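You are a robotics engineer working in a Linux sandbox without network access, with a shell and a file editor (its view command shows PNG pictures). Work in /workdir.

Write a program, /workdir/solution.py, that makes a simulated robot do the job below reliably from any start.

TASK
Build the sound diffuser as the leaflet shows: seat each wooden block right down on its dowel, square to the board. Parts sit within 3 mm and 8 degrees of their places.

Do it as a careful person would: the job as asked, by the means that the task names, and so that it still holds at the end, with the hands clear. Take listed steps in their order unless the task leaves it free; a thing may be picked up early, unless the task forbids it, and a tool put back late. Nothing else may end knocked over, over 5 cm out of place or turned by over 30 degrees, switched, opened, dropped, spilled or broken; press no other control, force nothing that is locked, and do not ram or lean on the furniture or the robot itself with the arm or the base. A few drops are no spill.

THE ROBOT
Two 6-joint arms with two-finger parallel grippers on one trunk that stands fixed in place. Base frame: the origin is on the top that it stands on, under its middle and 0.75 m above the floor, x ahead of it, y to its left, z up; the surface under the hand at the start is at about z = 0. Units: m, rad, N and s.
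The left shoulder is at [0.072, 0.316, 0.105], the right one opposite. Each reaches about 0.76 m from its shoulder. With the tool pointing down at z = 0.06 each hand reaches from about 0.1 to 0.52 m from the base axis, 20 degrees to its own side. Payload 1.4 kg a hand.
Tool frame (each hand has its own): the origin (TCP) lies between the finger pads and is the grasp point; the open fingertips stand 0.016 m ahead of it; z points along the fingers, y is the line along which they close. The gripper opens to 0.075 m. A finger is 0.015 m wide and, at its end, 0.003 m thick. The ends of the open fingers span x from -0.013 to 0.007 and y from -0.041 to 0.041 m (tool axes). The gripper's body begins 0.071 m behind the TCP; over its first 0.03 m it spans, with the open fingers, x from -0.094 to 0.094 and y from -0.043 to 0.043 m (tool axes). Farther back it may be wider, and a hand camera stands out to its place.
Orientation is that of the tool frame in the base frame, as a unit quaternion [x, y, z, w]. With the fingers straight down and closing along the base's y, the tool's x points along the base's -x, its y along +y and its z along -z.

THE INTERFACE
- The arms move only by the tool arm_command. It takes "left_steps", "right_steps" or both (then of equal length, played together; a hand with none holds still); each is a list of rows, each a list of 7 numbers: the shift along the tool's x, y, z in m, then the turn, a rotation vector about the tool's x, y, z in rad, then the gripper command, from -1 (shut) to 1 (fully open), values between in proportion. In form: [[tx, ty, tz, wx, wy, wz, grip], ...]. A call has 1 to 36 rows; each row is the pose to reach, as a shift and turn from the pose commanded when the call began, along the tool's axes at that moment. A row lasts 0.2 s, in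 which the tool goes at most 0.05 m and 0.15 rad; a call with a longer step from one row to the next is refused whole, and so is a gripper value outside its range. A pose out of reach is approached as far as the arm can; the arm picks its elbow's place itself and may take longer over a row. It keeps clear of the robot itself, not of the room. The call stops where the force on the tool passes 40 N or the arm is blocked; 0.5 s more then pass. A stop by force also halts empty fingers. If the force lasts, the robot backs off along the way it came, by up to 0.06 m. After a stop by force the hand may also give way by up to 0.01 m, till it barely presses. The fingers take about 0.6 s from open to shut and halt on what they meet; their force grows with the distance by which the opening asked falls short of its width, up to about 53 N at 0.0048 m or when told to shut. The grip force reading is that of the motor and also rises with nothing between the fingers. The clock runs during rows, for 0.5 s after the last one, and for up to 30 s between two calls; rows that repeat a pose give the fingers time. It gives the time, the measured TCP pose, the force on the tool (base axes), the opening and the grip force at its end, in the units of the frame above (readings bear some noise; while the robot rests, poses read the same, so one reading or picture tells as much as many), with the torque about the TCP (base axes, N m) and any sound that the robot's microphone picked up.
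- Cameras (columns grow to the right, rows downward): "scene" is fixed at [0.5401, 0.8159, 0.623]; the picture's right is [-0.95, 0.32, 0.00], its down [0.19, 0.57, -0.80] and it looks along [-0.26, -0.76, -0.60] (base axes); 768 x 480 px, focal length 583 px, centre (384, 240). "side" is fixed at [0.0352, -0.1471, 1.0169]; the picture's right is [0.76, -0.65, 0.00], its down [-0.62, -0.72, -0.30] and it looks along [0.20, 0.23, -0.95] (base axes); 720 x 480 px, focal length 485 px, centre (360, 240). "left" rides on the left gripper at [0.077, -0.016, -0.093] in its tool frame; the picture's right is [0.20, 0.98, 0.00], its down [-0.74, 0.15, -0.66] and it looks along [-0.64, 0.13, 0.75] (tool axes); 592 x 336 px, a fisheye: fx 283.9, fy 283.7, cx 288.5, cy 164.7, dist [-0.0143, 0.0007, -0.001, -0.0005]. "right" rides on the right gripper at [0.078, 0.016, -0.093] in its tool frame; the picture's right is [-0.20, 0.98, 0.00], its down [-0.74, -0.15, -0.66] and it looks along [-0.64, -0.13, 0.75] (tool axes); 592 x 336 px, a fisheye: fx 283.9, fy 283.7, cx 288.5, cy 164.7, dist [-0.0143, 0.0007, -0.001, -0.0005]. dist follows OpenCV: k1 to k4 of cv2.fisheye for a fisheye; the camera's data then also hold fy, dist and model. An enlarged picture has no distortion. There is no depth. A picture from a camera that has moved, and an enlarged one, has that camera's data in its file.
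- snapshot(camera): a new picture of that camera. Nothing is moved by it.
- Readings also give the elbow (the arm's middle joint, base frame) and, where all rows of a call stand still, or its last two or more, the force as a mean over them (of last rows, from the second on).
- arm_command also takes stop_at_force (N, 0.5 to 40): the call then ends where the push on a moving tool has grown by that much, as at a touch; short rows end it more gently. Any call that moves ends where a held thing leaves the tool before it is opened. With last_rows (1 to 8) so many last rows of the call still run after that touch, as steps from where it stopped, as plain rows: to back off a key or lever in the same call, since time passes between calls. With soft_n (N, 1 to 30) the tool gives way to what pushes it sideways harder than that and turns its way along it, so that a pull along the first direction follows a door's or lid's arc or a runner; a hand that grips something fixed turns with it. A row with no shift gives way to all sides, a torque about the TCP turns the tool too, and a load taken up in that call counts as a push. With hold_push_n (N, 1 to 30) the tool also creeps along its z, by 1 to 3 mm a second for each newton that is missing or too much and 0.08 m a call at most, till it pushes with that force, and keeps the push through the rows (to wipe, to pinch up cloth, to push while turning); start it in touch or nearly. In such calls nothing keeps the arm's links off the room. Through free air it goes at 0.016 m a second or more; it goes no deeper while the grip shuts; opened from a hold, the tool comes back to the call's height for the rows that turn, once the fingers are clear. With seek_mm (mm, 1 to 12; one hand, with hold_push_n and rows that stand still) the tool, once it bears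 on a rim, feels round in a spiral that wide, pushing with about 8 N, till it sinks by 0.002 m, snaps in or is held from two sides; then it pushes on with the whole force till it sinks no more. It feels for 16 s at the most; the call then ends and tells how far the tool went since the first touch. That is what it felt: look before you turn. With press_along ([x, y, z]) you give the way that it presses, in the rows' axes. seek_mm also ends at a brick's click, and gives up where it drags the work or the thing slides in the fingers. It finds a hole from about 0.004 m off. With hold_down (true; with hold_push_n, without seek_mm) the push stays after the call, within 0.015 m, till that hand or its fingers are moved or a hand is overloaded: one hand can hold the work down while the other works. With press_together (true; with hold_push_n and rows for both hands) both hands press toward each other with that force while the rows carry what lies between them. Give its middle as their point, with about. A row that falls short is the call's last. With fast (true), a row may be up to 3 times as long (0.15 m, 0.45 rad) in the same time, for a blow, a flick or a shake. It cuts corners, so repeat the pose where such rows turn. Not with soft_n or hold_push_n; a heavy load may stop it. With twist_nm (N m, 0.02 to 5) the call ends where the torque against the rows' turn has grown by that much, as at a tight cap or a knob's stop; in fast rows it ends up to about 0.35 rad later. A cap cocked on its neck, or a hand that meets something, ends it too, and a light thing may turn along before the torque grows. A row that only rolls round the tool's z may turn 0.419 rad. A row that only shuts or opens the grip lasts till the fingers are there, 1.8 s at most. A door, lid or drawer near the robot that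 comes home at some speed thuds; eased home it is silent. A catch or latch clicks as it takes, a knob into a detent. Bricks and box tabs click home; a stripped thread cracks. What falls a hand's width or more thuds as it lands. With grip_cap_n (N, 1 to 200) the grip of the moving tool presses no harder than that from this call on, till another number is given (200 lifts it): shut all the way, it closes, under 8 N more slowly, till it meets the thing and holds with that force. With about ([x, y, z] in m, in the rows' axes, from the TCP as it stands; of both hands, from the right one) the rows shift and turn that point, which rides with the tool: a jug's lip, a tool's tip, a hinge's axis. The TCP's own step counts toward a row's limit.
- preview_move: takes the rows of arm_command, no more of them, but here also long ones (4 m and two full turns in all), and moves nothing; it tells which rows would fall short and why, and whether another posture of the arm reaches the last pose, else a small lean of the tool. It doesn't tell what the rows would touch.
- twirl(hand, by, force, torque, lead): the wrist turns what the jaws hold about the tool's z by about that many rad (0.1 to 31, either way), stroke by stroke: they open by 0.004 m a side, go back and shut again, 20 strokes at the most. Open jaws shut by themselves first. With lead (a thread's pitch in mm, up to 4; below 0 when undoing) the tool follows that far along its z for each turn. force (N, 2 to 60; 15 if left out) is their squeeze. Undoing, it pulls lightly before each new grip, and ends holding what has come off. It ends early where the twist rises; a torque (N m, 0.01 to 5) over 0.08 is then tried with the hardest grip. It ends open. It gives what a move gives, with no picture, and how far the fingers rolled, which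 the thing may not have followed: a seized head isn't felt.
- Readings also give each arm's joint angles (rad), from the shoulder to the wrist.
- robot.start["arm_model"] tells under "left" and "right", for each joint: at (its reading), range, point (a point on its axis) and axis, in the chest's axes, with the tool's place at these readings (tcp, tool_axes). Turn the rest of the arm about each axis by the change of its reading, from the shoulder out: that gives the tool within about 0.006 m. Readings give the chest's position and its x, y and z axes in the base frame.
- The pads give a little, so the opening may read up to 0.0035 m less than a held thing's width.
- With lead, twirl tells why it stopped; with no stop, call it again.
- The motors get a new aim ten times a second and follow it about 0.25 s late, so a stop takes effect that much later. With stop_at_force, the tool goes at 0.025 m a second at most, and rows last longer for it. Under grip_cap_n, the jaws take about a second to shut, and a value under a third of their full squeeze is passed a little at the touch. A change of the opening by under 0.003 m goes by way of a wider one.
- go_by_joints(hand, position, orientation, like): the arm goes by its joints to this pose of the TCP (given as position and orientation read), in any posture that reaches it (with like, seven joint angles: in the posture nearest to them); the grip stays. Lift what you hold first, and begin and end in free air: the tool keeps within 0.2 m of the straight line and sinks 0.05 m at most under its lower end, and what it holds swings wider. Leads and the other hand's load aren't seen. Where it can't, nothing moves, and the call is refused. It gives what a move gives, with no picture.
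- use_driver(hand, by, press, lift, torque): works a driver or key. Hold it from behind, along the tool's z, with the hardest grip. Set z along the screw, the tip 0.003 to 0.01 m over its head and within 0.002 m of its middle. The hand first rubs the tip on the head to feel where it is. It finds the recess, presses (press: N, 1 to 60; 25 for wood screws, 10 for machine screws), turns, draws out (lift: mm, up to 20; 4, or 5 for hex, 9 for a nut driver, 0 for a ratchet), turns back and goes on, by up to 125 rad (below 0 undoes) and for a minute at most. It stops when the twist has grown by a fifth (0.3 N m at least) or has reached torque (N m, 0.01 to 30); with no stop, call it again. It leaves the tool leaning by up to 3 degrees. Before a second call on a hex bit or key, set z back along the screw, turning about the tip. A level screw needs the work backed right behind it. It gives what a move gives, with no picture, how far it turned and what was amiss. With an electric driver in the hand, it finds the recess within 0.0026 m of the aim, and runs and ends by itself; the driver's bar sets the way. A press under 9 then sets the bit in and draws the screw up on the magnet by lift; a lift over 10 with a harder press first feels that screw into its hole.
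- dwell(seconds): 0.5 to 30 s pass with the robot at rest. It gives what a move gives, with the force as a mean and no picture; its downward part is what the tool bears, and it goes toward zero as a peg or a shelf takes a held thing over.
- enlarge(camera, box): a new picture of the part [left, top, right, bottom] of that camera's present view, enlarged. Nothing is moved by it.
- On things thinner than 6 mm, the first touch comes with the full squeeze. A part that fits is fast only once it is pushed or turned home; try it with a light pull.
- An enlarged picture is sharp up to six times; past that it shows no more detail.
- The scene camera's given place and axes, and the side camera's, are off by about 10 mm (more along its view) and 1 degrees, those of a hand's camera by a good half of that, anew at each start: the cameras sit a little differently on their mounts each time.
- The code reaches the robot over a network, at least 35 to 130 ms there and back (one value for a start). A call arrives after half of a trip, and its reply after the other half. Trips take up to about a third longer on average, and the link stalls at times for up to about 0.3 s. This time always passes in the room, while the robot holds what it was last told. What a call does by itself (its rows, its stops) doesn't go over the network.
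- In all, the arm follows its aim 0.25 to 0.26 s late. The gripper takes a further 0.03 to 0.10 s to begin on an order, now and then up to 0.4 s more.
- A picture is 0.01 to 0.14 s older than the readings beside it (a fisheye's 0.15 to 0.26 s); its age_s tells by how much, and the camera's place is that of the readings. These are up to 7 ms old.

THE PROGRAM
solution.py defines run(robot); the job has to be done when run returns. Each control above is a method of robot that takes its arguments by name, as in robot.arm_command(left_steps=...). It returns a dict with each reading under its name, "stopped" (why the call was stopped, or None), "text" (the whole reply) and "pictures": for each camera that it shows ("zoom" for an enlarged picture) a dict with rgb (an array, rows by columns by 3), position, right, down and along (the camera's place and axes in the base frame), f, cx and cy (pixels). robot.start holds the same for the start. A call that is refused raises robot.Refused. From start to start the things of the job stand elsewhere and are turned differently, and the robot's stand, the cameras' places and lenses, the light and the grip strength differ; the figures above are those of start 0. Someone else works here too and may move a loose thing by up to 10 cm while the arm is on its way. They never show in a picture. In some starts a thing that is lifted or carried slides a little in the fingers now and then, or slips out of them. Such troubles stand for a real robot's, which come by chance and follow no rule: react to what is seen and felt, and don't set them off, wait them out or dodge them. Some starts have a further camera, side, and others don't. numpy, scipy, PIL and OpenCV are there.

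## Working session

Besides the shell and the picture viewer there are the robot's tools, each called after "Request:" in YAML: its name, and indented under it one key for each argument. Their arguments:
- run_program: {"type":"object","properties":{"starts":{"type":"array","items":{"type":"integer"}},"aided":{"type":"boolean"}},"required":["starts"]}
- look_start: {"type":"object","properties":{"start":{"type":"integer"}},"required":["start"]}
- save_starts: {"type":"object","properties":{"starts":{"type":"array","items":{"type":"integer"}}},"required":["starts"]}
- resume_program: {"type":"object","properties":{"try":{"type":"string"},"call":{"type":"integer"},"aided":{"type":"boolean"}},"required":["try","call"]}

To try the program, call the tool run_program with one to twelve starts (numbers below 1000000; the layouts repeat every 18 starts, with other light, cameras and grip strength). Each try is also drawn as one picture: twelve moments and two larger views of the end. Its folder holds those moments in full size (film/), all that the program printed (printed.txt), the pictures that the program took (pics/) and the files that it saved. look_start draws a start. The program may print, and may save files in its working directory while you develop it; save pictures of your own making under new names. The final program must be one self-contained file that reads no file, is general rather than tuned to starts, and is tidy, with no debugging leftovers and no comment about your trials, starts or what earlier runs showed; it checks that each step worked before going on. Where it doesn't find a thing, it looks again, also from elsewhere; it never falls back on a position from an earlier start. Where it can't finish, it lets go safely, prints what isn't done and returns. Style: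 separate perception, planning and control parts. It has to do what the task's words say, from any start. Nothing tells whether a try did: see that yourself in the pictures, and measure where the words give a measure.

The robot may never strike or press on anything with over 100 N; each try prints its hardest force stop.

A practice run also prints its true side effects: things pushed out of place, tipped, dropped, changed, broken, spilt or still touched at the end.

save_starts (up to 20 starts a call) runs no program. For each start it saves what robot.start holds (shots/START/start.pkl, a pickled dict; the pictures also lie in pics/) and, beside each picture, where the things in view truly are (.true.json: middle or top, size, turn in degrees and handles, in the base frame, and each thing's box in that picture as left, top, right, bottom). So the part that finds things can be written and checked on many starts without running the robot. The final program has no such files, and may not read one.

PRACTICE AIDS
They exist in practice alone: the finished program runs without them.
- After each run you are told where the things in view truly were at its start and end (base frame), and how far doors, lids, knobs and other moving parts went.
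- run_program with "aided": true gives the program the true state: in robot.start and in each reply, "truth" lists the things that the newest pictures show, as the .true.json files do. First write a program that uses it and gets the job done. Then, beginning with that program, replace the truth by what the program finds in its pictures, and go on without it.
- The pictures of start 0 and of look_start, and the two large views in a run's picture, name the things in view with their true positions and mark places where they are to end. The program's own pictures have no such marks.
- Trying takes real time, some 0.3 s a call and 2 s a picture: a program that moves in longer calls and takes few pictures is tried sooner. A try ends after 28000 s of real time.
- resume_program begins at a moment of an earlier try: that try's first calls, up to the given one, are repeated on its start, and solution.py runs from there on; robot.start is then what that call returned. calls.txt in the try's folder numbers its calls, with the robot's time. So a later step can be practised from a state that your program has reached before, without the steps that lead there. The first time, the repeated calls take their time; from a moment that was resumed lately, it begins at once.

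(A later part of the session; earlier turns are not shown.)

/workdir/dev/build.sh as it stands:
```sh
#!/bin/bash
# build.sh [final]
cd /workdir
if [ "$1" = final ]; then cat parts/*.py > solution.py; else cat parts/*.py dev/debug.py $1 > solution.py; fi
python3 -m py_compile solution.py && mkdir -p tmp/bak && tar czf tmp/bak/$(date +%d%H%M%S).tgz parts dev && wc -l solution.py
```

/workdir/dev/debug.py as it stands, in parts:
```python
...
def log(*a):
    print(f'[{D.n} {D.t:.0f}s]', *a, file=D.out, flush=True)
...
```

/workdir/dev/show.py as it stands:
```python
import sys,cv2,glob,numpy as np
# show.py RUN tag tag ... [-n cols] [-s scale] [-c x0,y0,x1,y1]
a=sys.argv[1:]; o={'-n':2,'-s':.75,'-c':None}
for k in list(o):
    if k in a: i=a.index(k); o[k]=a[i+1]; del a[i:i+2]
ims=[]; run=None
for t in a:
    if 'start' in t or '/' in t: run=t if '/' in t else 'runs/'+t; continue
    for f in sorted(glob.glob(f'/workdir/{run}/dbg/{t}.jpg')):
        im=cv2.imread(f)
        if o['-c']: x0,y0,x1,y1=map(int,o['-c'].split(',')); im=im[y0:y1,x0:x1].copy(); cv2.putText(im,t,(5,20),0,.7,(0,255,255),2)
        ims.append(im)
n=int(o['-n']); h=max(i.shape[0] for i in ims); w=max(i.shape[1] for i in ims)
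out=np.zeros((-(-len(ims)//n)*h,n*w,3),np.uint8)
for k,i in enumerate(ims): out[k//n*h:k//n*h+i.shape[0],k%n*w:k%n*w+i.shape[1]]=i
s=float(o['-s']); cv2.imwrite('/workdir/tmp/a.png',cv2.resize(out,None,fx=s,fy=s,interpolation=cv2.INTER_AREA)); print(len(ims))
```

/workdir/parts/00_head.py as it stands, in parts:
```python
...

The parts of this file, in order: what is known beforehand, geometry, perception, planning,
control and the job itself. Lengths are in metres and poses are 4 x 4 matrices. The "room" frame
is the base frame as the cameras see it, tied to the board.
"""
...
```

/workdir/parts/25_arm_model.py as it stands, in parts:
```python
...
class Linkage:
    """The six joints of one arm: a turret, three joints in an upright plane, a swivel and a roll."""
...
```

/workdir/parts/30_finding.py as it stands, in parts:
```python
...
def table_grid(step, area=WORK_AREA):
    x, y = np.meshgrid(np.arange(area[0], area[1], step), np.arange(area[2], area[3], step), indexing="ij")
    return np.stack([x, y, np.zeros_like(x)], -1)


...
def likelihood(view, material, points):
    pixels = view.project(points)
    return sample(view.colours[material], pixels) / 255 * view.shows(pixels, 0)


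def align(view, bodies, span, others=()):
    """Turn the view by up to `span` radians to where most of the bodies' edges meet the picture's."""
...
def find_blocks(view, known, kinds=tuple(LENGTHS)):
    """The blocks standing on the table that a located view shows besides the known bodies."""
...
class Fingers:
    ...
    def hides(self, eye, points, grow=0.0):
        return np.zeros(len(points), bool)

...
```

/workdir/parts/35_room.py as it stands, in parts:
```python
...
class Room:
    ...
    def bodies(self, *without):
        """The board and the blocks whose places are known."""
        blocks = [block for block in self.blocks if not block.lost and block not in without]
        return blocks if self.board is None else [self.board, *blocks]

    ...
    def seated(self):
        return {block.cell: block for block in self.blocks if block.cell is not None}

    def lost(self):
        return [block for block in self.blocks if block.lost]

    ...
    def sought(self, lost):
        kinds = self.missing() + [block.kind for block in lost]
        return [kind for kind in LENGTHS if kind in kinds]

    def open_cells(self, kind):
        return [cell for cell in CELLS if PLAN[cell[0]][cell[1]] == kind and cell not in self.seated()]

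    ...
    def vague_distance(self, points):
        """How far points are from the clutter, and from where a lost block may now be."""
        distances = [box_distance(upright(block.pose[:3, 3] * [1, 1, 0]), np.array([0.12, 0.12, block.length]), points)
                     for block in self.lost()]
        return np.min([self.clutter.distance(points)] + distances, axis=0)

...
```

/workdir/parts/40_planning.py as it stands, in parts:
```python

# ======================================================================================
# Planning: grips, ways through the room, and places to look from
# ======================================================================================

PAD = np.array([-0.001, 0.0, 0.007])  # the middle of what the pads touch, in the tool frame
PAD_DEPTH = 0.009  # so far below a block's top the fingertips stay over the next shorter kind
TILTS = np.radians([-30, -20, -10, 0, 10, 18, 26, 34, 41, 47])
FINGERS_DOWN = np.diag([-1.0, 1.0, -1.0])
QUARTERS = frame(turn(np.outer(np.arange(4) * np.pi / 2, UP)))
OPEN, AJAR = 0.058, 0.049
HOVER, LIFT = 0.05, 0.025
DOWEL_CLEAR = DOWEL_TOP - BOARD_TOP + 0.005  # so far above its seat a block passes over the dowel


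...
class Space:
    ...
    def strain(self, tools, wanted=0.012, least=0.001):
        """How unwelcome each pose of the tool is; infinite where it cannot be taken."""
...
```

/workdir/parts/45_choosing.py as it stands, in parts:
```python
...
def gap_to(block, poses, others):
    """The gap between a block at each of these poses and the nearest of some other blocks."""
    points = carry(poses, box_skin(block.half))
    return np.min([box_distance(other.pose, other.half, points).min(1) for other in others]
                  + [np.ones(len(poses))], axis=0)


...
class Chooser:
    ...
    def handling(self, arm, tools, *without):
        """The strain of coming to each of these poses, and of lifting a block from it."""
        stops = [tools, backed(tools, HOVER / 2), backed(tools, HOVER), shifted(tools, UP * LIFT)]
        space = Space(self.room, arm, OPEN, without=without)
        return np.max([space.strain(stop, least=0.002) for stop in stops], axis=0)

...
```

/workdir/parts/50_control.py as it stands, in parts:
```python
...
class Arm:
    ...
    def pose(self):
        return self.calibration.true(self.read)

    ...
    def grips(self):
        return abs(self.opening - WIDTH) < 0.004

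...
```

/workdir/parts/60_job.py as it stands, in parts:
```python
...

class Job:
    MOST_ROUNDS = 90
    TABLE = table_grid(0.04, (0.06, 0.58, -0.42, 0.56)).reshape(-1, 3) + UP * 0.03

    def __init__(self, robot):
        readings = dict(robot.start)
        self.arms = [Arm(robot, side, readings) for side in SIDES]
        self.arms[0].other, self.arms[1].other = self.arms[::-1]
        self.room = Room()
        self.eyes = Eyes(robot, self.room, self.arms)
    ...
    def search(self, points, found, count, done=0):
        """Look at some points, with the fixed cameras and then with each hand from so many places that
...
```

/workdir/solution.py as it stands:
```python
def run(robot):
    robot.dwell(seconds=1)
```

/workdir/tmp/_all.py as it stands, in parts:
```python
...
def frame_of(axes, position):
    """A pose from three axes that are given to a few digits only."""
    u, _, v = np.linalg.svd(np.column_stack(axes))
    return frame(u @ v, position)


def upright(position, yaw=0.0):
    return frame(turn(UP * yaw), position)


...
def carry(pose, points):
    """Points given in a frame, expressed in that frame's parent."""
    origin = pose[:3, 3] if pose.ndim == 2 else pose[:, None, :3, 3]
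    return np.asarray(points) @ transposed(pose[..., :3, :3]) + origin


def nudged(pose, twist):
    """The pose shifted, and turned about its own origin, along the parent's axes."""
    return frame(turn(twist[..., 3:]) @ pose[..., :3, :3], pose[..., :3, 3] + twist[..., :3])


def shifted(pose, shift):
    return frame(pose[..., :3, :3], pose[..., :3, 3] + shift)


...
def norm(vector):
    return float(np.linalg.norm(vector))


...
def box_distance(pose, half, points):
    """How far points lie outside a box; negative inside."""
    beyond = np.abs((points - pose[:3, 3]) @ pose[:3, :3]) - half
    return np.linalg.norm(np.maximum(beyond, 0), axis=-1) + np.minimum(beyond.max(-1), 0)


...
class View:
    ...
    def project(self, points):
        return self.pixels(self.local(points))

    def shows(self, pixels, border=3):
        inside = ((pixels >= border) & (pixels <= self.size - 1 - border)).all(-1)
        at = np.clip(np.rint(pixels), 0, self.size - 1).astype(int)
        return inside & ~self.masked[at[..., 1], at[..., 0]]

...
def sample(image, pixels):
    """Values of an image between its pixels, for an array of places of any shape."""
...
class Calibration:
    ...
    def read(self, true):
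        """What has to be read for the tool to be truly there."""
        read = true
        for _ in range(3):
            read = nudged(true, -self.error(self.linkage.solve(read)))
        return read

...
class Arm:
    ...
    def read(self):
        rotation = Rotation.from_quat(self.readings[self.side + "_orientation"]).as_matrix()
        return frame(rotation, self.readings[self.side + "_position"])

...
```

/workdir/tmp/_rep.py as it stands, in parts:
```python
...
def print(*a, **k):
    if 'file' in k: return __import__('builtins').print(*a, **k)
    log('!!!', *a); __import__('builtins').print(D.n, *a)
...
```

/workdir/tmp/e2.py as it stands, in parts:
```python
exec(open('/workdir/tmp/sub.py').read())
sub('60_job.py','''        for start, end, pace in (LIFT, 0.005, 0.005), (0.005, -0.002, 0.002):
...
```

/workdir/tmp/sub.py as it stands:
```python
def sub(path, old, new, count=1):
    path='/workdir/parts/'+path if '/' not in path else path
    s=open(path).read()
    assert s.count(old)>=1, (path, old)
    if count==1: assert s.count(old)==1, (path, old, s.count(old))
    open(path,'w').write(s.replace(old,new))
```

```bash
cd /workdir && for r in runs/016_*; do grep -E -B2 "UNLOCATED|load False" $r/log.txt | grep -v truth | cut -c1-175 | sed "s/^/${r:14} /"; done | grep -v " --$" | head -60
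```

```text
39 [319 605s] look l ok moved [ 0.2  0.  -0.1 -0.1  0.2  0. ]  
39 [322 608s]    load True 67 0.90 change [ 0.9 -0.3 -0.   0.2  0.  -0.2] vs plan [ 0.7 -0.3  0.2  0.5  0.  -0.4]
39 [322 608s] look l UNLOCATED moved [-0. -0. -0.  0. -0. -0.] long [128.5  65.   -0.2] [ 0.1 -0.3 22.8] 
39 [401 741s] look l ok moved [-0.  -0.  -0.2 -0.  -0.1 -0. ]  
39 [403 742s]    load True 72 1.00 change [-0.1  0.4 -0.2 -0.4 -0.   0.1] vs plan [-0.3  0.4 -1.1 -0.5 -0.1 -0.1]
39 [403 742s] look l UNLOCATED moved [ 0. -0. -0. -0.  0.  0.] longest [434.3 357.    0.2] [ 0.2 -0.3 30.5] 
41 [342 581s] look l ok moved [ 0.1 -0.  -0.1 -0.   0.3  0. ]  
41 [345 584s]    load True 73 0.95 change [ 0.1  0.2 -0.1  0.1 -0.  -0.3] vs plan [ 0.6  0.2 -0.3  0.1  0.2 -0.1]
41 [345 584s] look l UNLOCATED moved [-0.  0.  0.  0. -0. -0.] long [151.3 -13.8   0.1] [ 0.1 -0.1 13.7] 
43 [311 541s] look l ok moved [-0.2  0.  -0.4 -0.1  0.1  0. ]  
43 [313 542s]    load True 69 0.99 change [ 0.4 -0.3 -0.3  0.3  0.  -0.4] vs plan [ 0.6 -0.3 -1.2  0.2  0.  -0.2]
43 [313 542s] look l UNLOCATED moved [ 0. -0. -0.  0.  0. -0.] longest [434.6  41.8   0.1] [ 0.4  0.2 26.3] 
43 [358 616s] look l ok moved [ 0.   0.  -0.   0.   0.1  0. ]  
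43 [361 619s]    load True 71 0.99 change [-0.2  0.2 -1.2 -0.   0.7  0.1] vs plan [-1.2  0.2 -2.6 -0.2  0.5 -0.3]
43 [361 619s] look l UNLOCATED moved [-0. -0.  0. -0.  0. -0.] longest [526.7 420.8   1.2] [ 0.6  0.2 19.6] 
44 [373 659s] look l ok moved [-0.   0.  -0.3  0.  -0.   0. ]  
44 [375 661s]    load True 79 1.00 change [ 0.   0.  -0.1  0.3 -0.  -0.1] vs plan [ 0.7  0.  -0.3  0.4  0.   0.1]
44 [375 661s] look l UNLOCATED moved [-0. -0. -0. -0.  0.  0.] longest [455.6 430.7   0.1] [ -0.3   0.2 -35.2] 
47 [62 155s] look r ok moved [-0.2  0.5 -0.3  0.1 -0.1 -0. ]  
47 [64 157s] look r ok moved [-0.2 -0.1  0.2 -0.  -0.   0. ]  
47 [67 160s]    load False 27 0.56 change [0. 0. 0. 0. 0. 0.] vs plan [ 0.3 -0.  -1.  -0.3  0.1  0.1]
47 [169 321s] look l ok moved [-0.  -0.  -0.2 -0.  -0.1  0. ]  
47 [171 323s]    load True 57 1.00 change [-0.8  0.  -0.3 -0.  -0.   0.2] vs plan [ 0.3  0.  -0.8 -0.3  0.3  0. ]
47 [171 323s] look l UNLOCATED moved [ 0. -0.  0. -0.  0.  0.] medium [179.5 374.7   0.3] [ -0.    0.  -41.3] 
49 [265 554s] look r ok moved [-0.6  0.8  0.  -0.1  0.   0.1]  
49 [267 557s] look r ok moved [-0.2  0.3  0.  -0.1 -0.1 -0. ]  
49 [269 559s]    load False 0  change [0. 0. 0. 0. 0. 0.] vs plan [-0.2 -0.  -0.6 -0.   0.2  0.4]
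50 [153 311s] look l ok moved [-0.8 -0.4 -0.1 -0.1  0.1 -0.1]  
50 [155 314s] look l ok moved [ 0.  -0.1 -0.1  0.  -0.1 -0.1]  
50 [157 315s]    load False 11 1.00 change [0. 0. 0. 0. 0. 0.] vs plan [ 0.4 -0.  -0.3  0.1  0.2  0.3]
50 [409 718s] look l ok moved [-0.  -0.1  0.   0.  -0.1  0. ]  
50 [411 719s]    load True 70 1.00 change [-0.   0.4 -0.2 -0.4  0.   0.1] vs plan [-0.7  0.4 -0.3 -0.7 -0.3 -0.3]
50 [411 719s] look l UNLOCATED moved [-0. -0. -0. -0.  0.  0.] longest [478.2 305.2   0.2] [ 0.2 -0.4 24.6] 
50 [440 780s] look l ok moved [ 0.1 -0.   0.   0.   0.   0. ] longest [408.  386.8  19.9] [ 25.9 -51.1  26.9] 
50 [445 792s]    load True 75 0.99 change [ 0.   0.1  0.2  0.1 -0.   0.1] vs plan [ 0.3 -0.2  0.3  0.3 -0.1 -0.1]
50 [445 792s] look l UNLOCATED moved [ 0.   0.6  0.4  0.1  0.1 -0.1] longest [338.7 258.7  46. ] [-0.4 57.3  0.4] 
50 [459 811s] look l ok moved [-0.  -0.  -0.2  0.   0.  -0. ]  
50 [461 813s]    load True 49 1.00 change [-0.   0.1 -0.2  0.1  0.  -0.3] vs plan [-1.4  0.1 -0.5 -0.1  0.  -0.3]
50 [461 813s] look l UNLOCATED moved [-0. -0. -0. -0.  0. -0.] longest [339.3 256.6  20.2] [-0.9 57.3  0.9] 
50 [507 901s] look l ok moved [-0.1  0.2  0.3  0.   0.  -0. ]  
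50 [510 903s]    load True 51 1.00 change [ 0.1  0.4  0.1 -0.1 -0.  -0.2] vs plan [ 0.3  0.4  0.2  0.   0.2 -0.3]
50 [510 903s] look l UNLOCATED moved [-0. -0. -0. -0. -0. -0.] longest [233.9 244.8  19.9] [ 27.9  50.  -30.7] 
50 [538 962s] look r ok moved [ 0.  -0.   0.1  0.   0.  -0. ]  
50 [540 964s]    load True 42 1.00 change [ 0.1 -0.3 -0.2  0.1  0.  -0.2] vs plan [ 0.4 -0.3 -0.7  0.4  0.  -0.4]
50 [540 964s] look r UNLOCATED moved [ 0.  -0.   0.1  0.   0.  -0. ] longest [190.9 -37.5  20.2] [  6.1 -57.   -6.5] 
54 [114 232s] look l ok moved [ 0.1 -0.2 -0.2 -0.1  0.2 -0. ]  
54 [116 234s]    load True 55 0.76 change [ 0.2  0.2 -0.7 -0.  -0.  -0.1] vs plan [-1.2  0.2 -0.3 -0.2 -0.   0.5]
54 [116 234s] look l UNLOCATED moved [ 0. -0.  0.  0. -0.  0.] short [132.  -71.8   0.6] [ 0.  -0.  28.6] 
```

```bash
cd /workdir && python3 dev/show.py 016_start49 263 267 269 016_start50 155 157 016_start47 067 -n 3 -s 0.5; ls runs/016_start49/dbg | grep -E "^26"
```

```text
6
263.jpg
265.jpg
267.jpg
269.jpg
```

View /workdir/tmp/a.png

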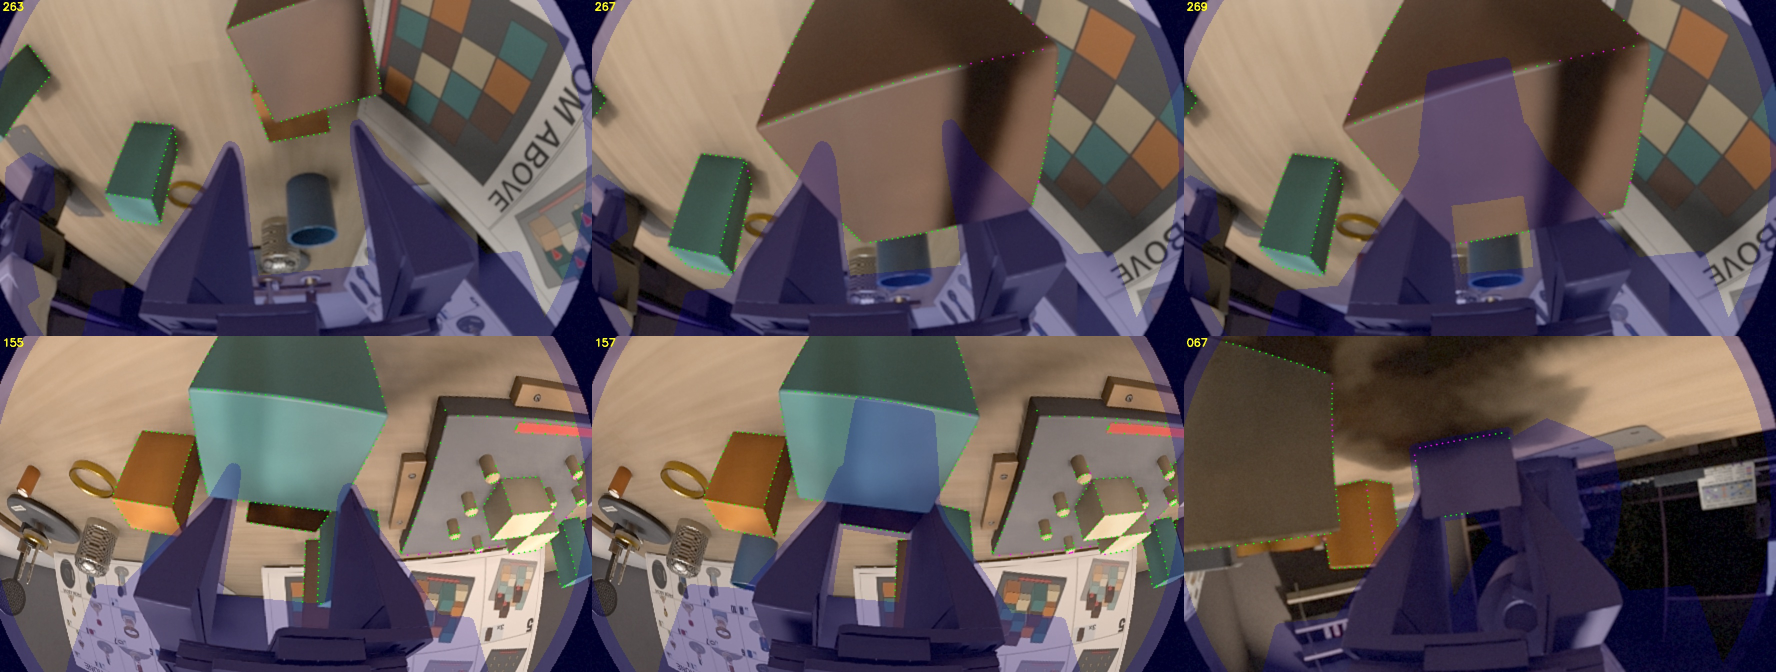

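```bash
cd /workdir && dev/build.sh final && (python3 -m pyflakes solution.py 2>&1 | head; awk 'length>120 {print FILENAME": "FNR": "length": "$0}' parts/*.py); python3 - <<'E'
import ast,re,collections
src=open('/workdir/solution.py').read(); t=ast.parse(src)
names=collections.Counter(re.findall(r'[A-Za-z_]\w*',src))
for n in ast.walk(t):
    if isinstance(n,(ast.FunctionDef,ast.ClassDef)) and names[n.name]<2: print('unused',n.name)
    if isinstance(n,ast.Name) and isinstance(n.ctx,ast.Store) and names[n.id]<2: print('unused var',n.id)
    if isinstance(n,ast.Attribute) and isinstance(n.ctx,ast.Store) and names[n.attr]<2: print('unused attr',n.attr)
    if isinstance(n,ast.FunctionDef):
        used={m.id for m in ast.walk(n) if isinstance(m,ast.Name) and isinstance(m.ctx,ast.Load)}
        for a in n.args.args:
            if a.arg not in used and a.arg!='self': print('unused arg',n.name,a.arg)
        for m in ast.walk(n):
            if isinstance(m,ast.Name) and isinstance(m.ctx,ast.Store) and m.id not in used and m.id!='_': print('unused local',n.name,m.id)
E
grep -n "#" solution.py | grep -v "=====" | cut -c1-150
```

```text
2200 solution.py
python3.13: No module named pyflakes
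parts/30_finding.py: 54: 124:     view.colours = {name: np.uint8(255 * odds[name] / total) for name in ("table", "board", "strip", "short top", *LENGTHS)}
parts/30_finding.py: 271: 124:             poses = nudged(np.repeat(best, 2400 // kept, 0), chance.normal(size=(2400, 6)) * blur * np.repeat([0.6, 25], 3))
parts/30_finding.py: 290: 124:     if size < 5 or not view.shows(view.project(points)).all() or any(body.hides(view.eye, points).any() for body in others):
parts/35_room.py: 141: 121:         for block in find_blocks(view, self.bodies(), self.sought(block for block in self.lost() if not block.glimpsed)):
parts/40_planning.py: 52: 123:         self.turrets = [(upright([*each.linkage.base, 0.07]), np.array([0.045, 0.045, 0.07])) for each in (arm, arm.other)]
parts/40_planning.py: 62: 131:         own_gaps = np.linalg.norm(carry(tools, bulk[:, :3])[:, None] - upper_arm[..., :3], axis=3) - bulk[:, 3] - upper_arm[..., 3]
parts/40_planning.py: 75: 128:         vague = np.min([self.room.vague_distance(points)] + [box_distance(*box, points) - 0.02 for box in self.turrets], axis=0)
parts/45_choosing.py: 32: 125:         near, far = (gap_to(block, shifted(seat, np.outer(rises, UP) + size * aside), neighbours) for size in (0.004, 0.012))
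parts/45_choosing.py: 146: 121:         setting = {arm: np.array([self.handling(arm, rests @ grip, block) for grip in grips[:, 0]]) for arm in self.arms}
parts/45_choosing.py: 147: 121:         onward = np.min([strain + strain[:, standing].min(1, keepdims=True) for strain in setting.values()], axis=(0, 1))
parts/50_control.py: 20: 121:         self.linkage = Linkage(readings["arm_model"][side], frame_of(readings["chest axes"], readings["chest position"]))
parts/60_job.py: 235: 121:                     points = table_grid(reach / 3, (-reach, 1.1 * reach) * 2).reshape(-1, 3) + [*block.pose[:2, 3], 0.02]
parts/60_job.py: 438: 127:         faults = [f"no {kind} block in row {i + 1}, column {j + 1}" for kind in LENGTHS for i, j in self.room.open_cells(kind)]
unused run
unused arg hides grow
unused arg outline eye
unused arg outline pixel
unused arg hides eye
unused arg hides grow
17:# The kit and the robot
21:LENGTHS = {"short": 0.030, "medium": 0.055, "long": 0.080, "longest": 0.105}  # the leaflet's order
22:PLAN = (("long", "medium", "longest", None),  # the leaflet's view from above, red strip at the bottom
29:STRIP = (-0.0953, -0.0868, -0.0503, 0.0503)  # x from, to, y from, to on the board
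36:TIP = 0.016  # how far the fingertips stand ahead of the TCP
41:# Geometry. Most of these take one pose or an array of poses.
165:# Perception: pictures, shapes, and fitting the one to the other
172:    FISHEYE_RIM = 1.05  # radians from the axis; farther out the picture is black
258:        if facing == 0 or facing == 2 and heights.min() < 0.05 * heights.max():  # too near the outline to tell
268:            middle = middle - bevel * UP  # a bevel is lit like the top beside it
281:    surround = 0.022  # the table this near is taken to be bare
289:        self.glimpsed = False  # found anew in one picture only, which can take a lying block for a standing one
290:        self.way_up = np.inf  # the weight of the evidence that the hole is at the foot
512:# The arms as models: joints, shape, and how the true tool differs from the one that is read
583:        if radius > 0.005:  # the finger's outer ridge
662:# Perception: finding the board, the blocks and the fingers
665:# Brightness, red over green and green over blue, as logarithms and against the bare table:
666:# the usual value and its spread.
960:    across = np.abs(edges.placed()[1] @ pinch[:3, 1]) > 0.7  # only such edges tell much about a slide
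984:    # x, y beyond half the opening, z
1040:# Perception: the room as a whole
1043:# The robot's own body between the arms, as boxes: the trunk, and the foot and the pole of its mast.
1226:# Planning: grips, ways through the room, and places to look from
1229:PAD = np.array([-0.001, 0.0, 0.007])  # the middle of what the pads touch, in the tool frame
1230:PAD_DEPTH = 0.009  # so far below a block's top the fingertips stay over the next shorter kind
1236:DOWEL_CLEAR = DOWEL_TOP - BOARD_TOP + 0.005  # so far above its seat a block passes over the dowel
1401:# Planning: which block goes where next, and in which hand
1404:DETOUR = 5.0  # the strain that is worth setting a block down and gripping it anew
1406:MIDDLE = np.array([0.24, 0.0])  # a part of the table that both hands reach well
1592:# Control: one arm with its gripper and camera
1617:        self.mishaps = []  # poses of the tool that were aimed at when something went wrong
1618:        self.patience = 1.5  # a pose near more mishaps than this is not tried again
1753:# The job
1905:    # ---- Getting about
1938:    # ---- Looking round
2004:    # ---- Taking and setting down
2143:    # ---- The whole
```

```bash
cd /workdir && mv parts/25_arm_model.py parts/15_arm_model.py && cat > tmp/e3.py <<'E'
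exec(open('/workdir/tmp/sub.py').read())
sub('00_head.py','''The parts of this file, in order: what is known beforehand, geometry, perception, planning,
control and the job itself. Lengths are in metres and poses are 4 x 4 matrices. The "room" frame
is the base frame as the cameras see it, tied to the board.''','''The parts of this file, in order: what is known beforehand, geometry, the arms as models, perception,
planning, control and the job itself. Lengths are in metres and poses are 4 x 4 matrices. The "room"
frame is the base frame as the cameras see it, tied to the board.''')
sub('30_finding.py','''    view.colours = {name: np.uint8(255 * odds[name] / total) for name in ("table", "board", "strip", "short top", *LENGTHS)}
''','''    materials = "table", "board", "strip", "short top", *LENGTHS
    view.colours = {name: np.uint8(255 * odds[name] / total) for name in materials}
''')
sub('30_finding.py','''            poses = nudged(np.repeat(best, 2400 // kept, 0), chance.normal(size=(2400, 6)) * blur * np.repeat([0.6, 25], 3))
''','''            spread = blur * np.repeat([0.6, 25], 3)
            poses = nudged(np.repeat(best, 2400 // kept, 0), chance.normal(size=(2400, 6)) * spread)
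''')
sub('30_finding.py','''    if size < 5 or not view.shows(view.project(points)).all() or any(body.hides(view.eye, points).any() for body in others):
        return 0.0
    inner, outer = np.log(sample(view.smooth, view.project(points)).mean(1) + 5).reshape(2, -1)
''','''    pixels = view.project(points)
    if size < 5 or not view.shows(pixels).all() or any(body.hides(view.eye, points).any() for body in others):
        return 0.0
    inner, outer = np.log(sample(view.smooth, pixels).mean(1) + 5).reshape(2, -1)
''')
sub('35_room.py','''        for block in find_blocks(view, self.bodies(), self.sought(block for block in self.lost() if not block.glimpsed)):
''','''        kinds = self.sought([block for block in self.lost() if not block.glimpsed])
        for block in find_blocks(view, self.bodies(), kinds):
''')
sub('40_planning.py','''        self.turrets = [(upright([*each.linkage.base, 0.07]), np.array([0.045, 0.045, 0.07])) for each in (arm, arm.other)]
''','''        self.turrets = [(upright([*each.linkage.base, TURRET[2]]), TURRET) for each in (arm, arm.other)]
''')
sub('40_planning.py','''HOVER, LIFT = 0.05, 0.025
''','''HOVER, LIFT = 0.05, 0.025
TURRET = np.array([0.045, 0.045, 0.07])  # half the size of a box round an arm's foot
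''')
sub('40_planning.py','''        own_gaps = np.linalg.norm(carry(tools, bulk[:, :3])[:, None] - upper_arm[..., :3], axis=3) - bulk[:, 3] - upper_arm[..., 3]
''','''        own_gaps = np.linalg.norm(carry(tools, bulk[:, :3])[:, None] - upper_arm[..., :3], axis=3)
        own_gaps -= bulk[:, 3] + upper_arm[..., 3]
''')
sub('40_planning.py','''        vague = np.min([self.room.vague_distance(points)] + [box_distance(*box, points) - 0.02 for box in self.turrets], axis=0)
''','''        vague = np.min([box_distance(*box, points) - 0.02 for box in self.turrets]
                       + [self.room.vague_distance(points)], axis=0)
''')
sub('45_choosing.py','''        near, far = (gap_to(block, shifted(seat, np.outer(rises, UP) + size * aside), neighbours) for size in (0.004, 0.012))
''','''        near, far = (gap_to(block, shifted(seat, np.outer(rises, UP) + size * aside), neighbours)
                     for size in (0.004, 0.012))
''')
sub('45_choosing.py','''        setting = {arm: np.array([self.handling(arm, rests @ grip, block) for grip in grips[:, 0]]) for arm in self.arms}
        onward = np.min([strain + strain[:, standing].min(1, keepdims=True) for strain in setting.values()], axis=(0, 1))
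''','''        setting = {arm: np.array([self.handling(arm, rests @ grip, block) for grip in grips[:, 0]])
                   for arm in self.arms}
        onward = np.min([strain + strain[:, standing].min(1, keepdims=True) for strain in setting.values()],
                        axis=(0, 1))
''')
sub('50_control.py','''        self.linkage = Linkage(readings["arm_model"][side], frame_of(readings["chest axes"], readings["chest position"]))
''','''        chest = frame_of(readings["chest axes"], readings["chest position"])
        self.linkage = Linkage(readings["arm_model"][side], chest)
''')
sub('60_job.py','''                    points = table_grid(reach / 3, (-reach, 1.1 * reach) * 2).reshape(-1, 3) + [*block.pose[:2, 3], 0.02]
                    self.search(points, lambda: not block.lost, 3, done)
''','''                    round_it = table_grid(reach / 3, (-reach, 1.1 * reach) * 2).reshape(-1, 3)
                    self.search(round_it + [*block.pose[:2, 3], 0.02], lambda: not block.lost, 3, done)
''')
sub('60_job.py','''        faults = [f"no {kind} block in row {i + 1}, column {j + 1}" for kind in LENGTHS for i, j in self.room.open_cells(kind)]
''','''        faults = [f"no {kind} block in row {i + 1}, column {j + 1}"
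                  for kind in LENGTHS for i, j in self.room.open_cells(kind)]
''')
sub('60_job.py','''# The job
# ======================================================================================


class Eyes''','''# Perception at work: taking the pictures
# ======================================================================================


class Eyes''')
sub('60_job.py','''class Job:
''','''# ======================================================================================
# The job
# ======================================================================================


class Job:
    """Surveys the table, then takes stock and makes one move, round after round, till the blocks are seated."""

''')
E
python3 tmp/e3.py && python3 - <<'E'
s=open('/workdir/parts/60_job.py').read()
i=s.index('# ======================================================================================\n# The job')
open('/workdir/parts/37_eyes.py','w').write(s[:i].rstrip('\n')+'\n')
open('/workdir/parts/60_job.py','w').write('\n\n'+s[i:])
E
for f in parts/*.py; do head -3 $f | cat -A | cut -c1-30 | tr '\n' ' '; echo $f; done; dev/build.sh final; awk 'length>120' solution.py | wc -l; sed -n '/^def grips_on/,/^def backed/p' solution.py | head -3
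```

```text
"""Builds the sound diffuser o $ The parts of this file, in ord parts/00_head.py
$ $ # ============================ parts/10_geometry.py
$ $ # ============================ parts/15_arm_model.py
$ # ============================ # Perception: pictures, shapes parts/20_edges.py
$ # ============================ # Perception: finding the boar parts/30_finding.py
$ $ # ============================ parts/35_room.py
$ $ # ============================ parts/37_eyes.py
$ $ # ============================ parts/40_planning.py
$ $ # ============================ parts/45_choosing.py
$ $ # ============================ parts/50_control.py
$ $ # ============================ parts/60_job.py
2219 solution.py
0
def grips_on(block):
    """The tool's poses in the block's frame, by attitude and quarter turn: from above for a block that
    stands, else from all round with the camera to either side."""
```

```bash
cd /workdir && python3 - <<'E'
import glob
for k,f in enumerate(sorted(glob.glob('parts/*.py'))):
    s=open(f).read().strip('\n')+'\n'
    open(f,'w').write(('\n\n' if k else '')+s)
E
dev/build.sh tmp/both.py
```

```text
2396 solution.py
```

Request:
run_program:
  starts: [48,53,45,46,38,68]
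  aided: true

```text
start 48: the program ran to its end; ended at 1133 s after 658 calls; force stops 0; side effects: none; picture: runs/022_start48/film.png
truly, at the start (base frame, m): short wooden block middle [0.1, -0.086, 0.015], turned 93.0 degrees; short wooden block middle [0.193, 0.324, 0.015], turned -63.0 degrees; short wooden block middle [0.168, 0.143, 0.015], turned -45.0 degrees; medium wooden block middle [0.351, -0.075, 0.028], turned -90.0 degrees; medium wooden block middle [0.334, 0.305, 0.028], turned 96.0 degrees; medium wooden block middle [0.453, -0.188, 0.028], turned -49.0 degrees; long wooden block middle [0.171, 0.0, 0.04], turned -92.0 degrees; long wooden block middle [0.41, 0.28, 0.04], turned -121.0 degrees; long wooden block middle [0.323, -0.204, 0.04], turned 15.0 degrees; long wooden block middle [0.335, 0.234, 0.04], turned -67.0 degrees; longest wooden block middle [0.569, 0.285, 0.053], turned -51.0 degrees; longest wooden block middle [0.399, 0.388, 0.053], turned 140.0 degrees; longest wooden block middle [0.428, -0.089, 0.053], turned 60.0 degrees; body sleeve middle [0.45, -0.295, 0.032], turned -90.0 degrees; head grille middle [0.41, -0.385, 0.035], turned -90.0 degrees; trim ring middle [0.31, -0.295, 0.005], turned -90.0 degrees
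truly, at the end (base frame, m): short wooden block middle [0.391, 0.101, 0.033], turned -90.0 degrees; short wooden block middle [0.308, 0.142, 0.033], turned -180.0 degrees; short wooden block middle [0.349, 0.059, 0.033], turned -90.0 degrees; medium wooden block middle [0.432, 0.101, 0.046], turned -89.0 degrees; medium wooden block middle [0.349, 0.142, 0.046], turned 90.0 degrees; medium wooden block middle [0.308, 0.018, 0.046], turned -90.0 degrees; long wooden block middle [0.171, 0.0, 0.04], turned -92.0 degrees; long wooden block middle [0.52, 0.29, 0.02], turned 180.0 degrees; long wooden block middle [0.323, -0.204, 0.04], turned 15.0 degrees; long wooden block middle [0.335, 0.234, 0.04], turned -67.0 degrees; longest wooden block middle [0.571, 0.285, 0.053], turned -54.0 degrees; longest wooden block middle [0.413, 0.402, 0.053], turned 166.0 degrees; longest wooden block middle [0.428, -0.089, 0.053], turned 60.0 degrees; transformer can middle [0.28, -0.385, 0.015], turned -90.0 degrees; microphone chassis on its stand middle [0.38, -0.52, 0.056], turned -90.0 degrees; trim ring middle [0.31, -0.295, 0.005], turned -90.0 degrees
0 side camera hidden
121 injected drop
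187 injected drop
330 injected drop
658 Not done: no long block in row 1, column 1; no long block in row 2, column 3; no long block in row 3, column 4; no long block in row 4, column 2; no longest block in row 1, column 3; no longest block in row 2, column 4; no longest block in row 3, column 2.

start 53: the program ran to its end; ended at 697 s after 299 calls; force stops 0; side effects: none; picture: runs/022_start53/film.png
truly, at the start (base frame, m): short wooden block middle [0.35, -0.249, 0.015], turned -86.0 degrees; short wooden block middle [0.262, 0.264, 0.015], turned -44.0 degrees; short wooden block middle [0.159, 0.119, 0.015], turned -112.0 degrees; medium wooden block middle [0.231, -0.188, 0.028], turned -70.0 degrees; medium wooden block middle [0.329, 0.255, 0.028], turned -85.0 degrees; medium wooden block middle [0.449, -0.313, 0.028], turned -73.0 degrees; long wooden block middle [0.137, -0.03, 0.04], turned -95.0 degrees; long wooden block middle [0.424, 0.15, 0.04], turned -75.0 degrees; long wooden block middle [0.28, -0.264, 0.04], turned 87.0 degrees; long wooden block middle [0.351, 0.141, 0.04], turned -77.0 degrees; longest wooden block middle [0.495, 0.195, 0.053], turned -102.0 degrees; longest wooden block middle [0.426, 0.216, 0.053], turned -66.0 degrees; longest wooden block middle [0.414, -0.209, 0.053], turned -60.0 degrees; body sleeve middle [0.45, -0.395, 0.032], turned -90.0 degrees; trim ring middle [0.31, -0.395, 0.005], turned -90.0 degrees; head grille middle [0.41, -0.485, 0.035], turned -90.0 degrees
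truly, at the end (base frame, m): short wooden block middle [0.391, 0.001, 0.033], turned -90.0 degrees; short wooden block middle [0.094, 0.128, 0.02], turned -121.0 degrees; short wooden block middle [0.349, -0.041, 0.033], turned -90.0 degrees; medium wooden block middle [0.231, -0.188, 0.028], turned -70.0 degrees; medium wooden block middle [0.329, 0.255, 0.028], turned -85.0 degrees; medium wooden block middle [0.449, -0.313, 0.028], turned -73.0 degrees; long wooden block middle [0.137, -0.03, 0.04], turned -95.0 degrees; long wooden block middle [0.424, 0.15, 0.04], turned -75.0 degrees; long wooden block middle [0.28, -0.264, 0.04], turned 87.0 degrees; long wooden block middle [0.351, 0.141, 0.04], turned -77.0 degrees; longest wooden block middle [0.495, 0.195, 0.053], turned -102.0 degrees; longest wooden block middle [0.426, 0.216, 0.053], turned -66.0 degrees; longest wooden block middle [0.418, -0.208, 0.053], turned -62.0 degrees; transformer can middle [0.28, -0.485, 0.015], turned -90.0 degrees; trim ring middle [0.31, -0.395, 0.005], turned -90.0 degrees; red tape gun middle [0.164, 0.654, 0.029], turned 10.0 degrees
124 injected drop
299 Not done: no short block in row 4, column 1; no medium block in row 1, column 2; no medium block in row 3, column 1; no medium block in row 4, column 4; no long block in row 1, column 1; no long block in row 2, column 3; no long block in row 3, column 4; no long block in row 4, column 2; no longest block in row 1, column 3; no longest block in row 2, column 4; no longest block in row 3, column 2.

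start 45: the program ran to its end; ended at 1286 s after 718 calls; force stops 0; side effects: none; picture: runs/022_start45/film.png
truly, at the start (base frame, m): short wooden block middle [0.169, -0.141, 0.015], turned 166.0 degrees; short wooden block middle [0.345, 0.301, 0.015], turned -50.0 degrees; short wooden block middle [0.225, 0.324, 0.015], turned -74.0 degrees; medium wooden block middle [0.234, 0.032, 0.028], turned -99.0 degrees; medium wooden block middle [0.338, 0.375, 0.028], turned 19.0 degrees; medium wooden block middle [0.369, -0.122, 0.028], turned -59.0 degrees; long wooden block middle [0.138, 0.082, 0.04], turned -32.0 degrees; long wooden block middle [0.419, 0.316, 0.04], turned -86.0 degrees; long wooden block middle [0.255, -0.06, 0.04], turned 164.0 degrees; long wooden block middle [0.211, 0.202, 0.04], turned -87.0 degrees; longest wooden block middle [0.502, 0.342, 0.053], turned -168.0 degrees; longest wooden block middle [0.507, 0.405, 0.053], turned 87.0 degrees; longest wooden block middle [0.443, -0.052, 0.053], turned -169.0 degrees; head grille middle [0.41, -0.335, 0.035], turned -90.0 degrees; body sleeve middle [0.45, -0.245, 0.032], turned -90.0 degrees; trim ring middle [0.31, -0.245, 0.005], turned -90.0 degrees
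truly, at the end (base frame, m): short wooden block middle [0.349, 0.109, 0.033], turned -180.0 degrees; short wooden block middle [0.391, 0.151, 0.033], turned 0.0 degrees; short wooden block middle [0.308, 0.192, 0.033], turned -90.0 degrees; medium wooden block middle [0.432, 0.151, 0.046], turned 0.0 degrees; medium wooden block middle [0.349, 0.192, 0.046], turned 0.0 degrees; medium wooden block middle [0.308, 0.068, 0.046], turned -90.0 degrees; long wooden block middle [0.349, 0.068, 0.058], turned -90.0 degrees; long wooden block middle [0.391, 0.109, 0.058], turned -90.0 degrees; long wooden block middle [0.432, 0.192, 0.058], turned -89.0 degrees; long wooden block middle [0.308, 0.151, 0.058], turned -90.0 degrees; longest wooden block middle [0.35, 0.151, 0.071], turned 179.0 degrees; longest wooden block middle [0.433, 0.109, 0.071], turned 90.0 degrees; longest wooden block middle [0.391, 0.068, 0.071], turned -178.0 degrees; transformer can middle [0.28, -0.335, 0.015], turned -90.0 degrees; microphone chassis on its stand middle [0.38, -0.47, 0.056], turned -90.0 degrees; head grille middle [0.41, -0.335, 0.035], turned -90.0 degrees
129 injected drop
263 injected drop
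329 the long block left the left hand
445 injected drop
550 injected drop
660 the longest block left the left hand
718 All thirteen blocks are seated.

start 46: the program ran to its end; ended at 1264 s after 716 calls; force stops 0; side effects: none; picture: runs/022_start46/film.png
truly, at the start (base frame, m): short wooden block middle [0.119, -0.149, 0.015], turned -64.0 degrees; short wooden block middle [0.18, 0.246, 0.015], turned -53.0 degrees; short wooden block middle [0.208, 0.128, 0.015], turned -10.0 degrees; medium wooden block middle [0.334, -0.086, 0.028], turned -76.0 degrees; medium wooden block middle [0.342, 0.349, 0.028], turned -98.0 degrees; medium wooden block middle [0.354, -0.219, 0.028], turned -101.0 degrees; long wooden block middle [0.237, -0.091, 0.04], turned 49.0 degrees; long wooden block middle [0.416, 0.241, 0.04], turned -119.0 degrees; long wooden block middle [0.345, -0.154, 0.04], turned -83.0 degrees; long wooden block middle [0.325, 0.238, 0.04], turned -89.0 degrees; longest wooden block middle [0.546, 0.267, 0.053], turned -63.0 degrees; longest wooden block middle [0.464, 0.32, 0.053], turned -70.0 degrees; longest wooden block middle [0.441, -0.094, 0.053], turned -83.0 degrees; body sleeve middle [0.45, -0.295, 0.032], turned -90.0 degrees; head grille middle [0.41, -0.385, 0.035], turned -90.0 degrees; trim ring middle [0.31, -0.295, 0.005], turned -90.0 degrees
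truly, at the end (base frame, m): short wooden block middle [0.349, 0.059, 0.033], turned 0.0 degrees; short wooden block middle [0.391, 0.101, 0.033], turned -179.0 degrees; short wooden block middle [0.308, 0.143, 0.033], turned 0.0 degrees; medium wooden block middle [0.432, 0.101, 0.046], turned 0.0 degrees; medium wooden block middle [0.349, 0.142, 0.046], turned -90.0 degrees; medium wooden block middle [0.307, 0.018, 0.046], turned -90.0 degrees; long wooden block middle [0.349, 0.018, 0.058], turned 0.0 degrees; long wooden block middle [0.432, 0.142, 0.058], turned 91.0 degrees; long wooden block middle [0.308, 0.101, 0.058], turned 0.0 degrees; long wooden block middle [0.391, 0.059, 0.058], turned 90.0 degrees; longest wooden block middle [0.432, 0.059, 0.071], turned 1.0 degrees; longest wooden block middle [0.349, 0.101, 0.071], turned -90.0 degrees; longest wooden block middle [0.39, 0.018, 0.071], turned -90.0 degrees; transformer can middle [0.28, -0.385, 0.015], turned -90.0 degrees; microphone chassis on its stand middle [0.38, -0.52, 0.056], turned -90.0 degrees; trim ring middle [0.31, -0.295, 0.005], turned -90.0 degrees
0 side camera hidden
122 injected drop
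194 injected drop
344 injected drop
457 injected drop
583 injected drop
716 All thirteen blocks are seated.

start 38: the program ran to its end; ended at 300 s after 143 calls; force stops 0; side effects: none; picture: runs/022_start38/film.png
truly, at the start (base frame, m): short wooden block middle [0.217, -0.221, 0.015], turned 116.0 degrees; short wooden block middle [0.169, 0.149, 0.015], turned -89.0 degrees; short wooden block middle [0.236, 0.155, 0.015], turned -106.0 degrees; medium wooden block middle [0.399, -0.214, 0.028], turned -115.0 degrees; medium wooden block middle [0.337, 0.262, 0.028], turned 78.0 degrees; medium wooden block middle [0.449, -0.326, 0.028], turned -101.0 degrees; long wooden block middle [0.174, -0.11, 0.04], turned 23.0 degrees; long wooden block middle [0.455, 0.121, 0.04], turned -117.0 degrees; long wooden block middle [0.338, -0.295, 0.04], turned -34.0 degrees; long wooden block middle [0.343, 0.179, 0.04], turned -76.0 degrees; longest wooden block middle [0.518, 0.21, 0.053], turned -69.0 degrees; longest wooden block middle [0.409, 0.26, 0.053], turned -60.0 degrees; longest wooden block middle [0.468, -0.225, 0.053], turned -177.0 degrees; body sleeve middle [0.45, -0.395, 0.032], turned -90.0 degrees; trim ring middle [0.31, -0.395, 0.005], turned -90.0 degrees; head grille middle [0.41, -0.485, 0.035], turned -90.0 degrees
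truly, at the end (base frame, m): short wooden block middle [0.307, 0.042, 0.033], turned -90.0 degrees; short wooden block middle [0.43, 0.071, 0.033], turned -1.0 degrees; short wooden block middle [0.391, 0.001, 0.033], turned -92.0 degrees; medium wooden block middle [0.399, -0.214, 0.028], turned -115.0 degrees; medium wooden block middle [0.337, 0.262, 0.028], turned 78.0 degrees; medium wooden block middle [0.449, -0.326, 0.028], turned -101.0 degrees; long wooden block middle [0.174, -0.11, 0.04], turned 23.0 degrees; long wooden block middle [0.455, 0.121, 0.04], turned -117.0 degrees; long wooden block middle [0.338, -0.295, 0.04], turned -34.0 degrees; long wooden block middle [0.343, 0.179, 0.04], turned -76.0 degrees; longest wooden block middle [0.518, 0.21, 0.053], turned -69.0 degrees; longest wooden block middle [0.409, 0.26, 0.053], turned -60.0 degrees; longest wooden block middle [0.468, -0.225, 0.053], turned -177.0 degrees; transformer can middle [0.28, -0.485, 0.015], turned -90.0 degrees; trim ring middle [0.31, -0.395, 0.005], turned -90.0 degrees; red tape gun middle [0.164, 0.654, 0.029], turned 10.0 degrees
0 side camera hidden
127 injected drop
143 Not done: no short block in row 3, column 3; no medium block in row 1, column 2; no medium block in row 3, column 1; no medium block in row 4, column 4; no long block in row 1, column 1; no long block in row 2, column 3; no long block in row 3, column 4; no long block in row 4, column 2; no longest block in row 1, column 3; no longest block in row 2, column 4; no longest block in row 3, column 2.

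start 68: the program ran to its end; ended at 1643 s after 837 calls; force stops 0; side effects: none; picture: runs/022_start68/film.png
truly, at the start (base frame, m): short wooden block middle [0.17, -0.216, 0.015], turned 89.0 degrees; short wooden block middle [0.175, 0.266, 0.015], turned -76.0 degrees; short wooden block middle [0.243, 0.267, 0.015], turned -96.0 degrees; medium wooden block middle [0.294, -0.102, 0.028], turned -114.0 degrees; medium wooden block middle [0.334, 0.431, 0.028], turned -58.0 degrees; medium wooden block middle [0.297, -0.191, 0.028], turned -21.0 degrees; long wooden block middle [0.227, -0.089, 0.04], turned 71.0 degrees; long wooden block middle [0.473, 0.235, 0.04], turned -87.0 degrees; long wooden block middle [0.405, -0.074, 0.04], turned -119.0 degrees; long wooden block middle [0.337, 0.263, 0.04], turned -115.0 degrees; longest wooden block middle [0.476, 0.3, 0.053], turned -66.0 degrees; longest wooden block middle [0.396, 0.363, 0.053], turned -73.0 degrees; longest wooden block middle [0.472, -0.1, 0.053], turned 90.0 degrees; body sleeve middle [0.45, -0.295, 0.032], turned -90.0 degrees; head grille middle [0.41, -0.385, 0.035], turned -90.0 degrees; trim ring middle [0.31, -0.295, 0.005], turned -90.0 degrees
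truly, at the end (base frame, m): short wooden block middle [0.391, 0.101, 0.033], turned -180.0 degrees; short wooden block middle [0.308, 0.143, 0.033], turned -180.0 degrees; short wooden block middle [0.349, 0.059, 0.033], turned 90.0 degrees; medium wooden block middle [0.432, 0.101, 0.046], turned -90.0 degrees; medium wooden block middle [0.349, 0.142, 0.046], turned 0.0 degrees; medium wooden block middle [0.308, 0.018, 0.046], turned -90.0 degrees; long wooden block middle [0.308, 0.101, 0.058], turned 0.0 degrees; long wooden block middle [0.432, 0.142, 0.058], turned -90.0 degrees; long wooden block middle [0.349, 0.018, 0.058], turned -90.0 degrees; long wooden block middle [0.391, 0.059, 0.058], turned 0.0 degrees; longest wooden block middle [0.349, 0.101, 0.071], turned -90.0 degrees; longest wooden block middle [0.432, 0.059, 0.071], turned -90.0 degrees; longest wooden block middle [0.391, 0.018, 0.071], turned 90.0 degrees; transformer can middle [0.28, -0.385, 0.015], turned -90.0 degrees; trim ring middle [0.31, -0.295, 0.005], turned -90.0 degrees; microphone chassis on its stand middle [0.38, -0.52, 0.056], turned -90.0 degrees
91 the right hand did not get to the short block: out of reach
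136 injected drop
171 the left hand did not get to the short block: out of reach
207 the short block left the left hand
273 injected drop
342 injected drop
468 injected drop
579 the long block left the right hand
641 injected drop
837 All thirteen blocks are seated.
```

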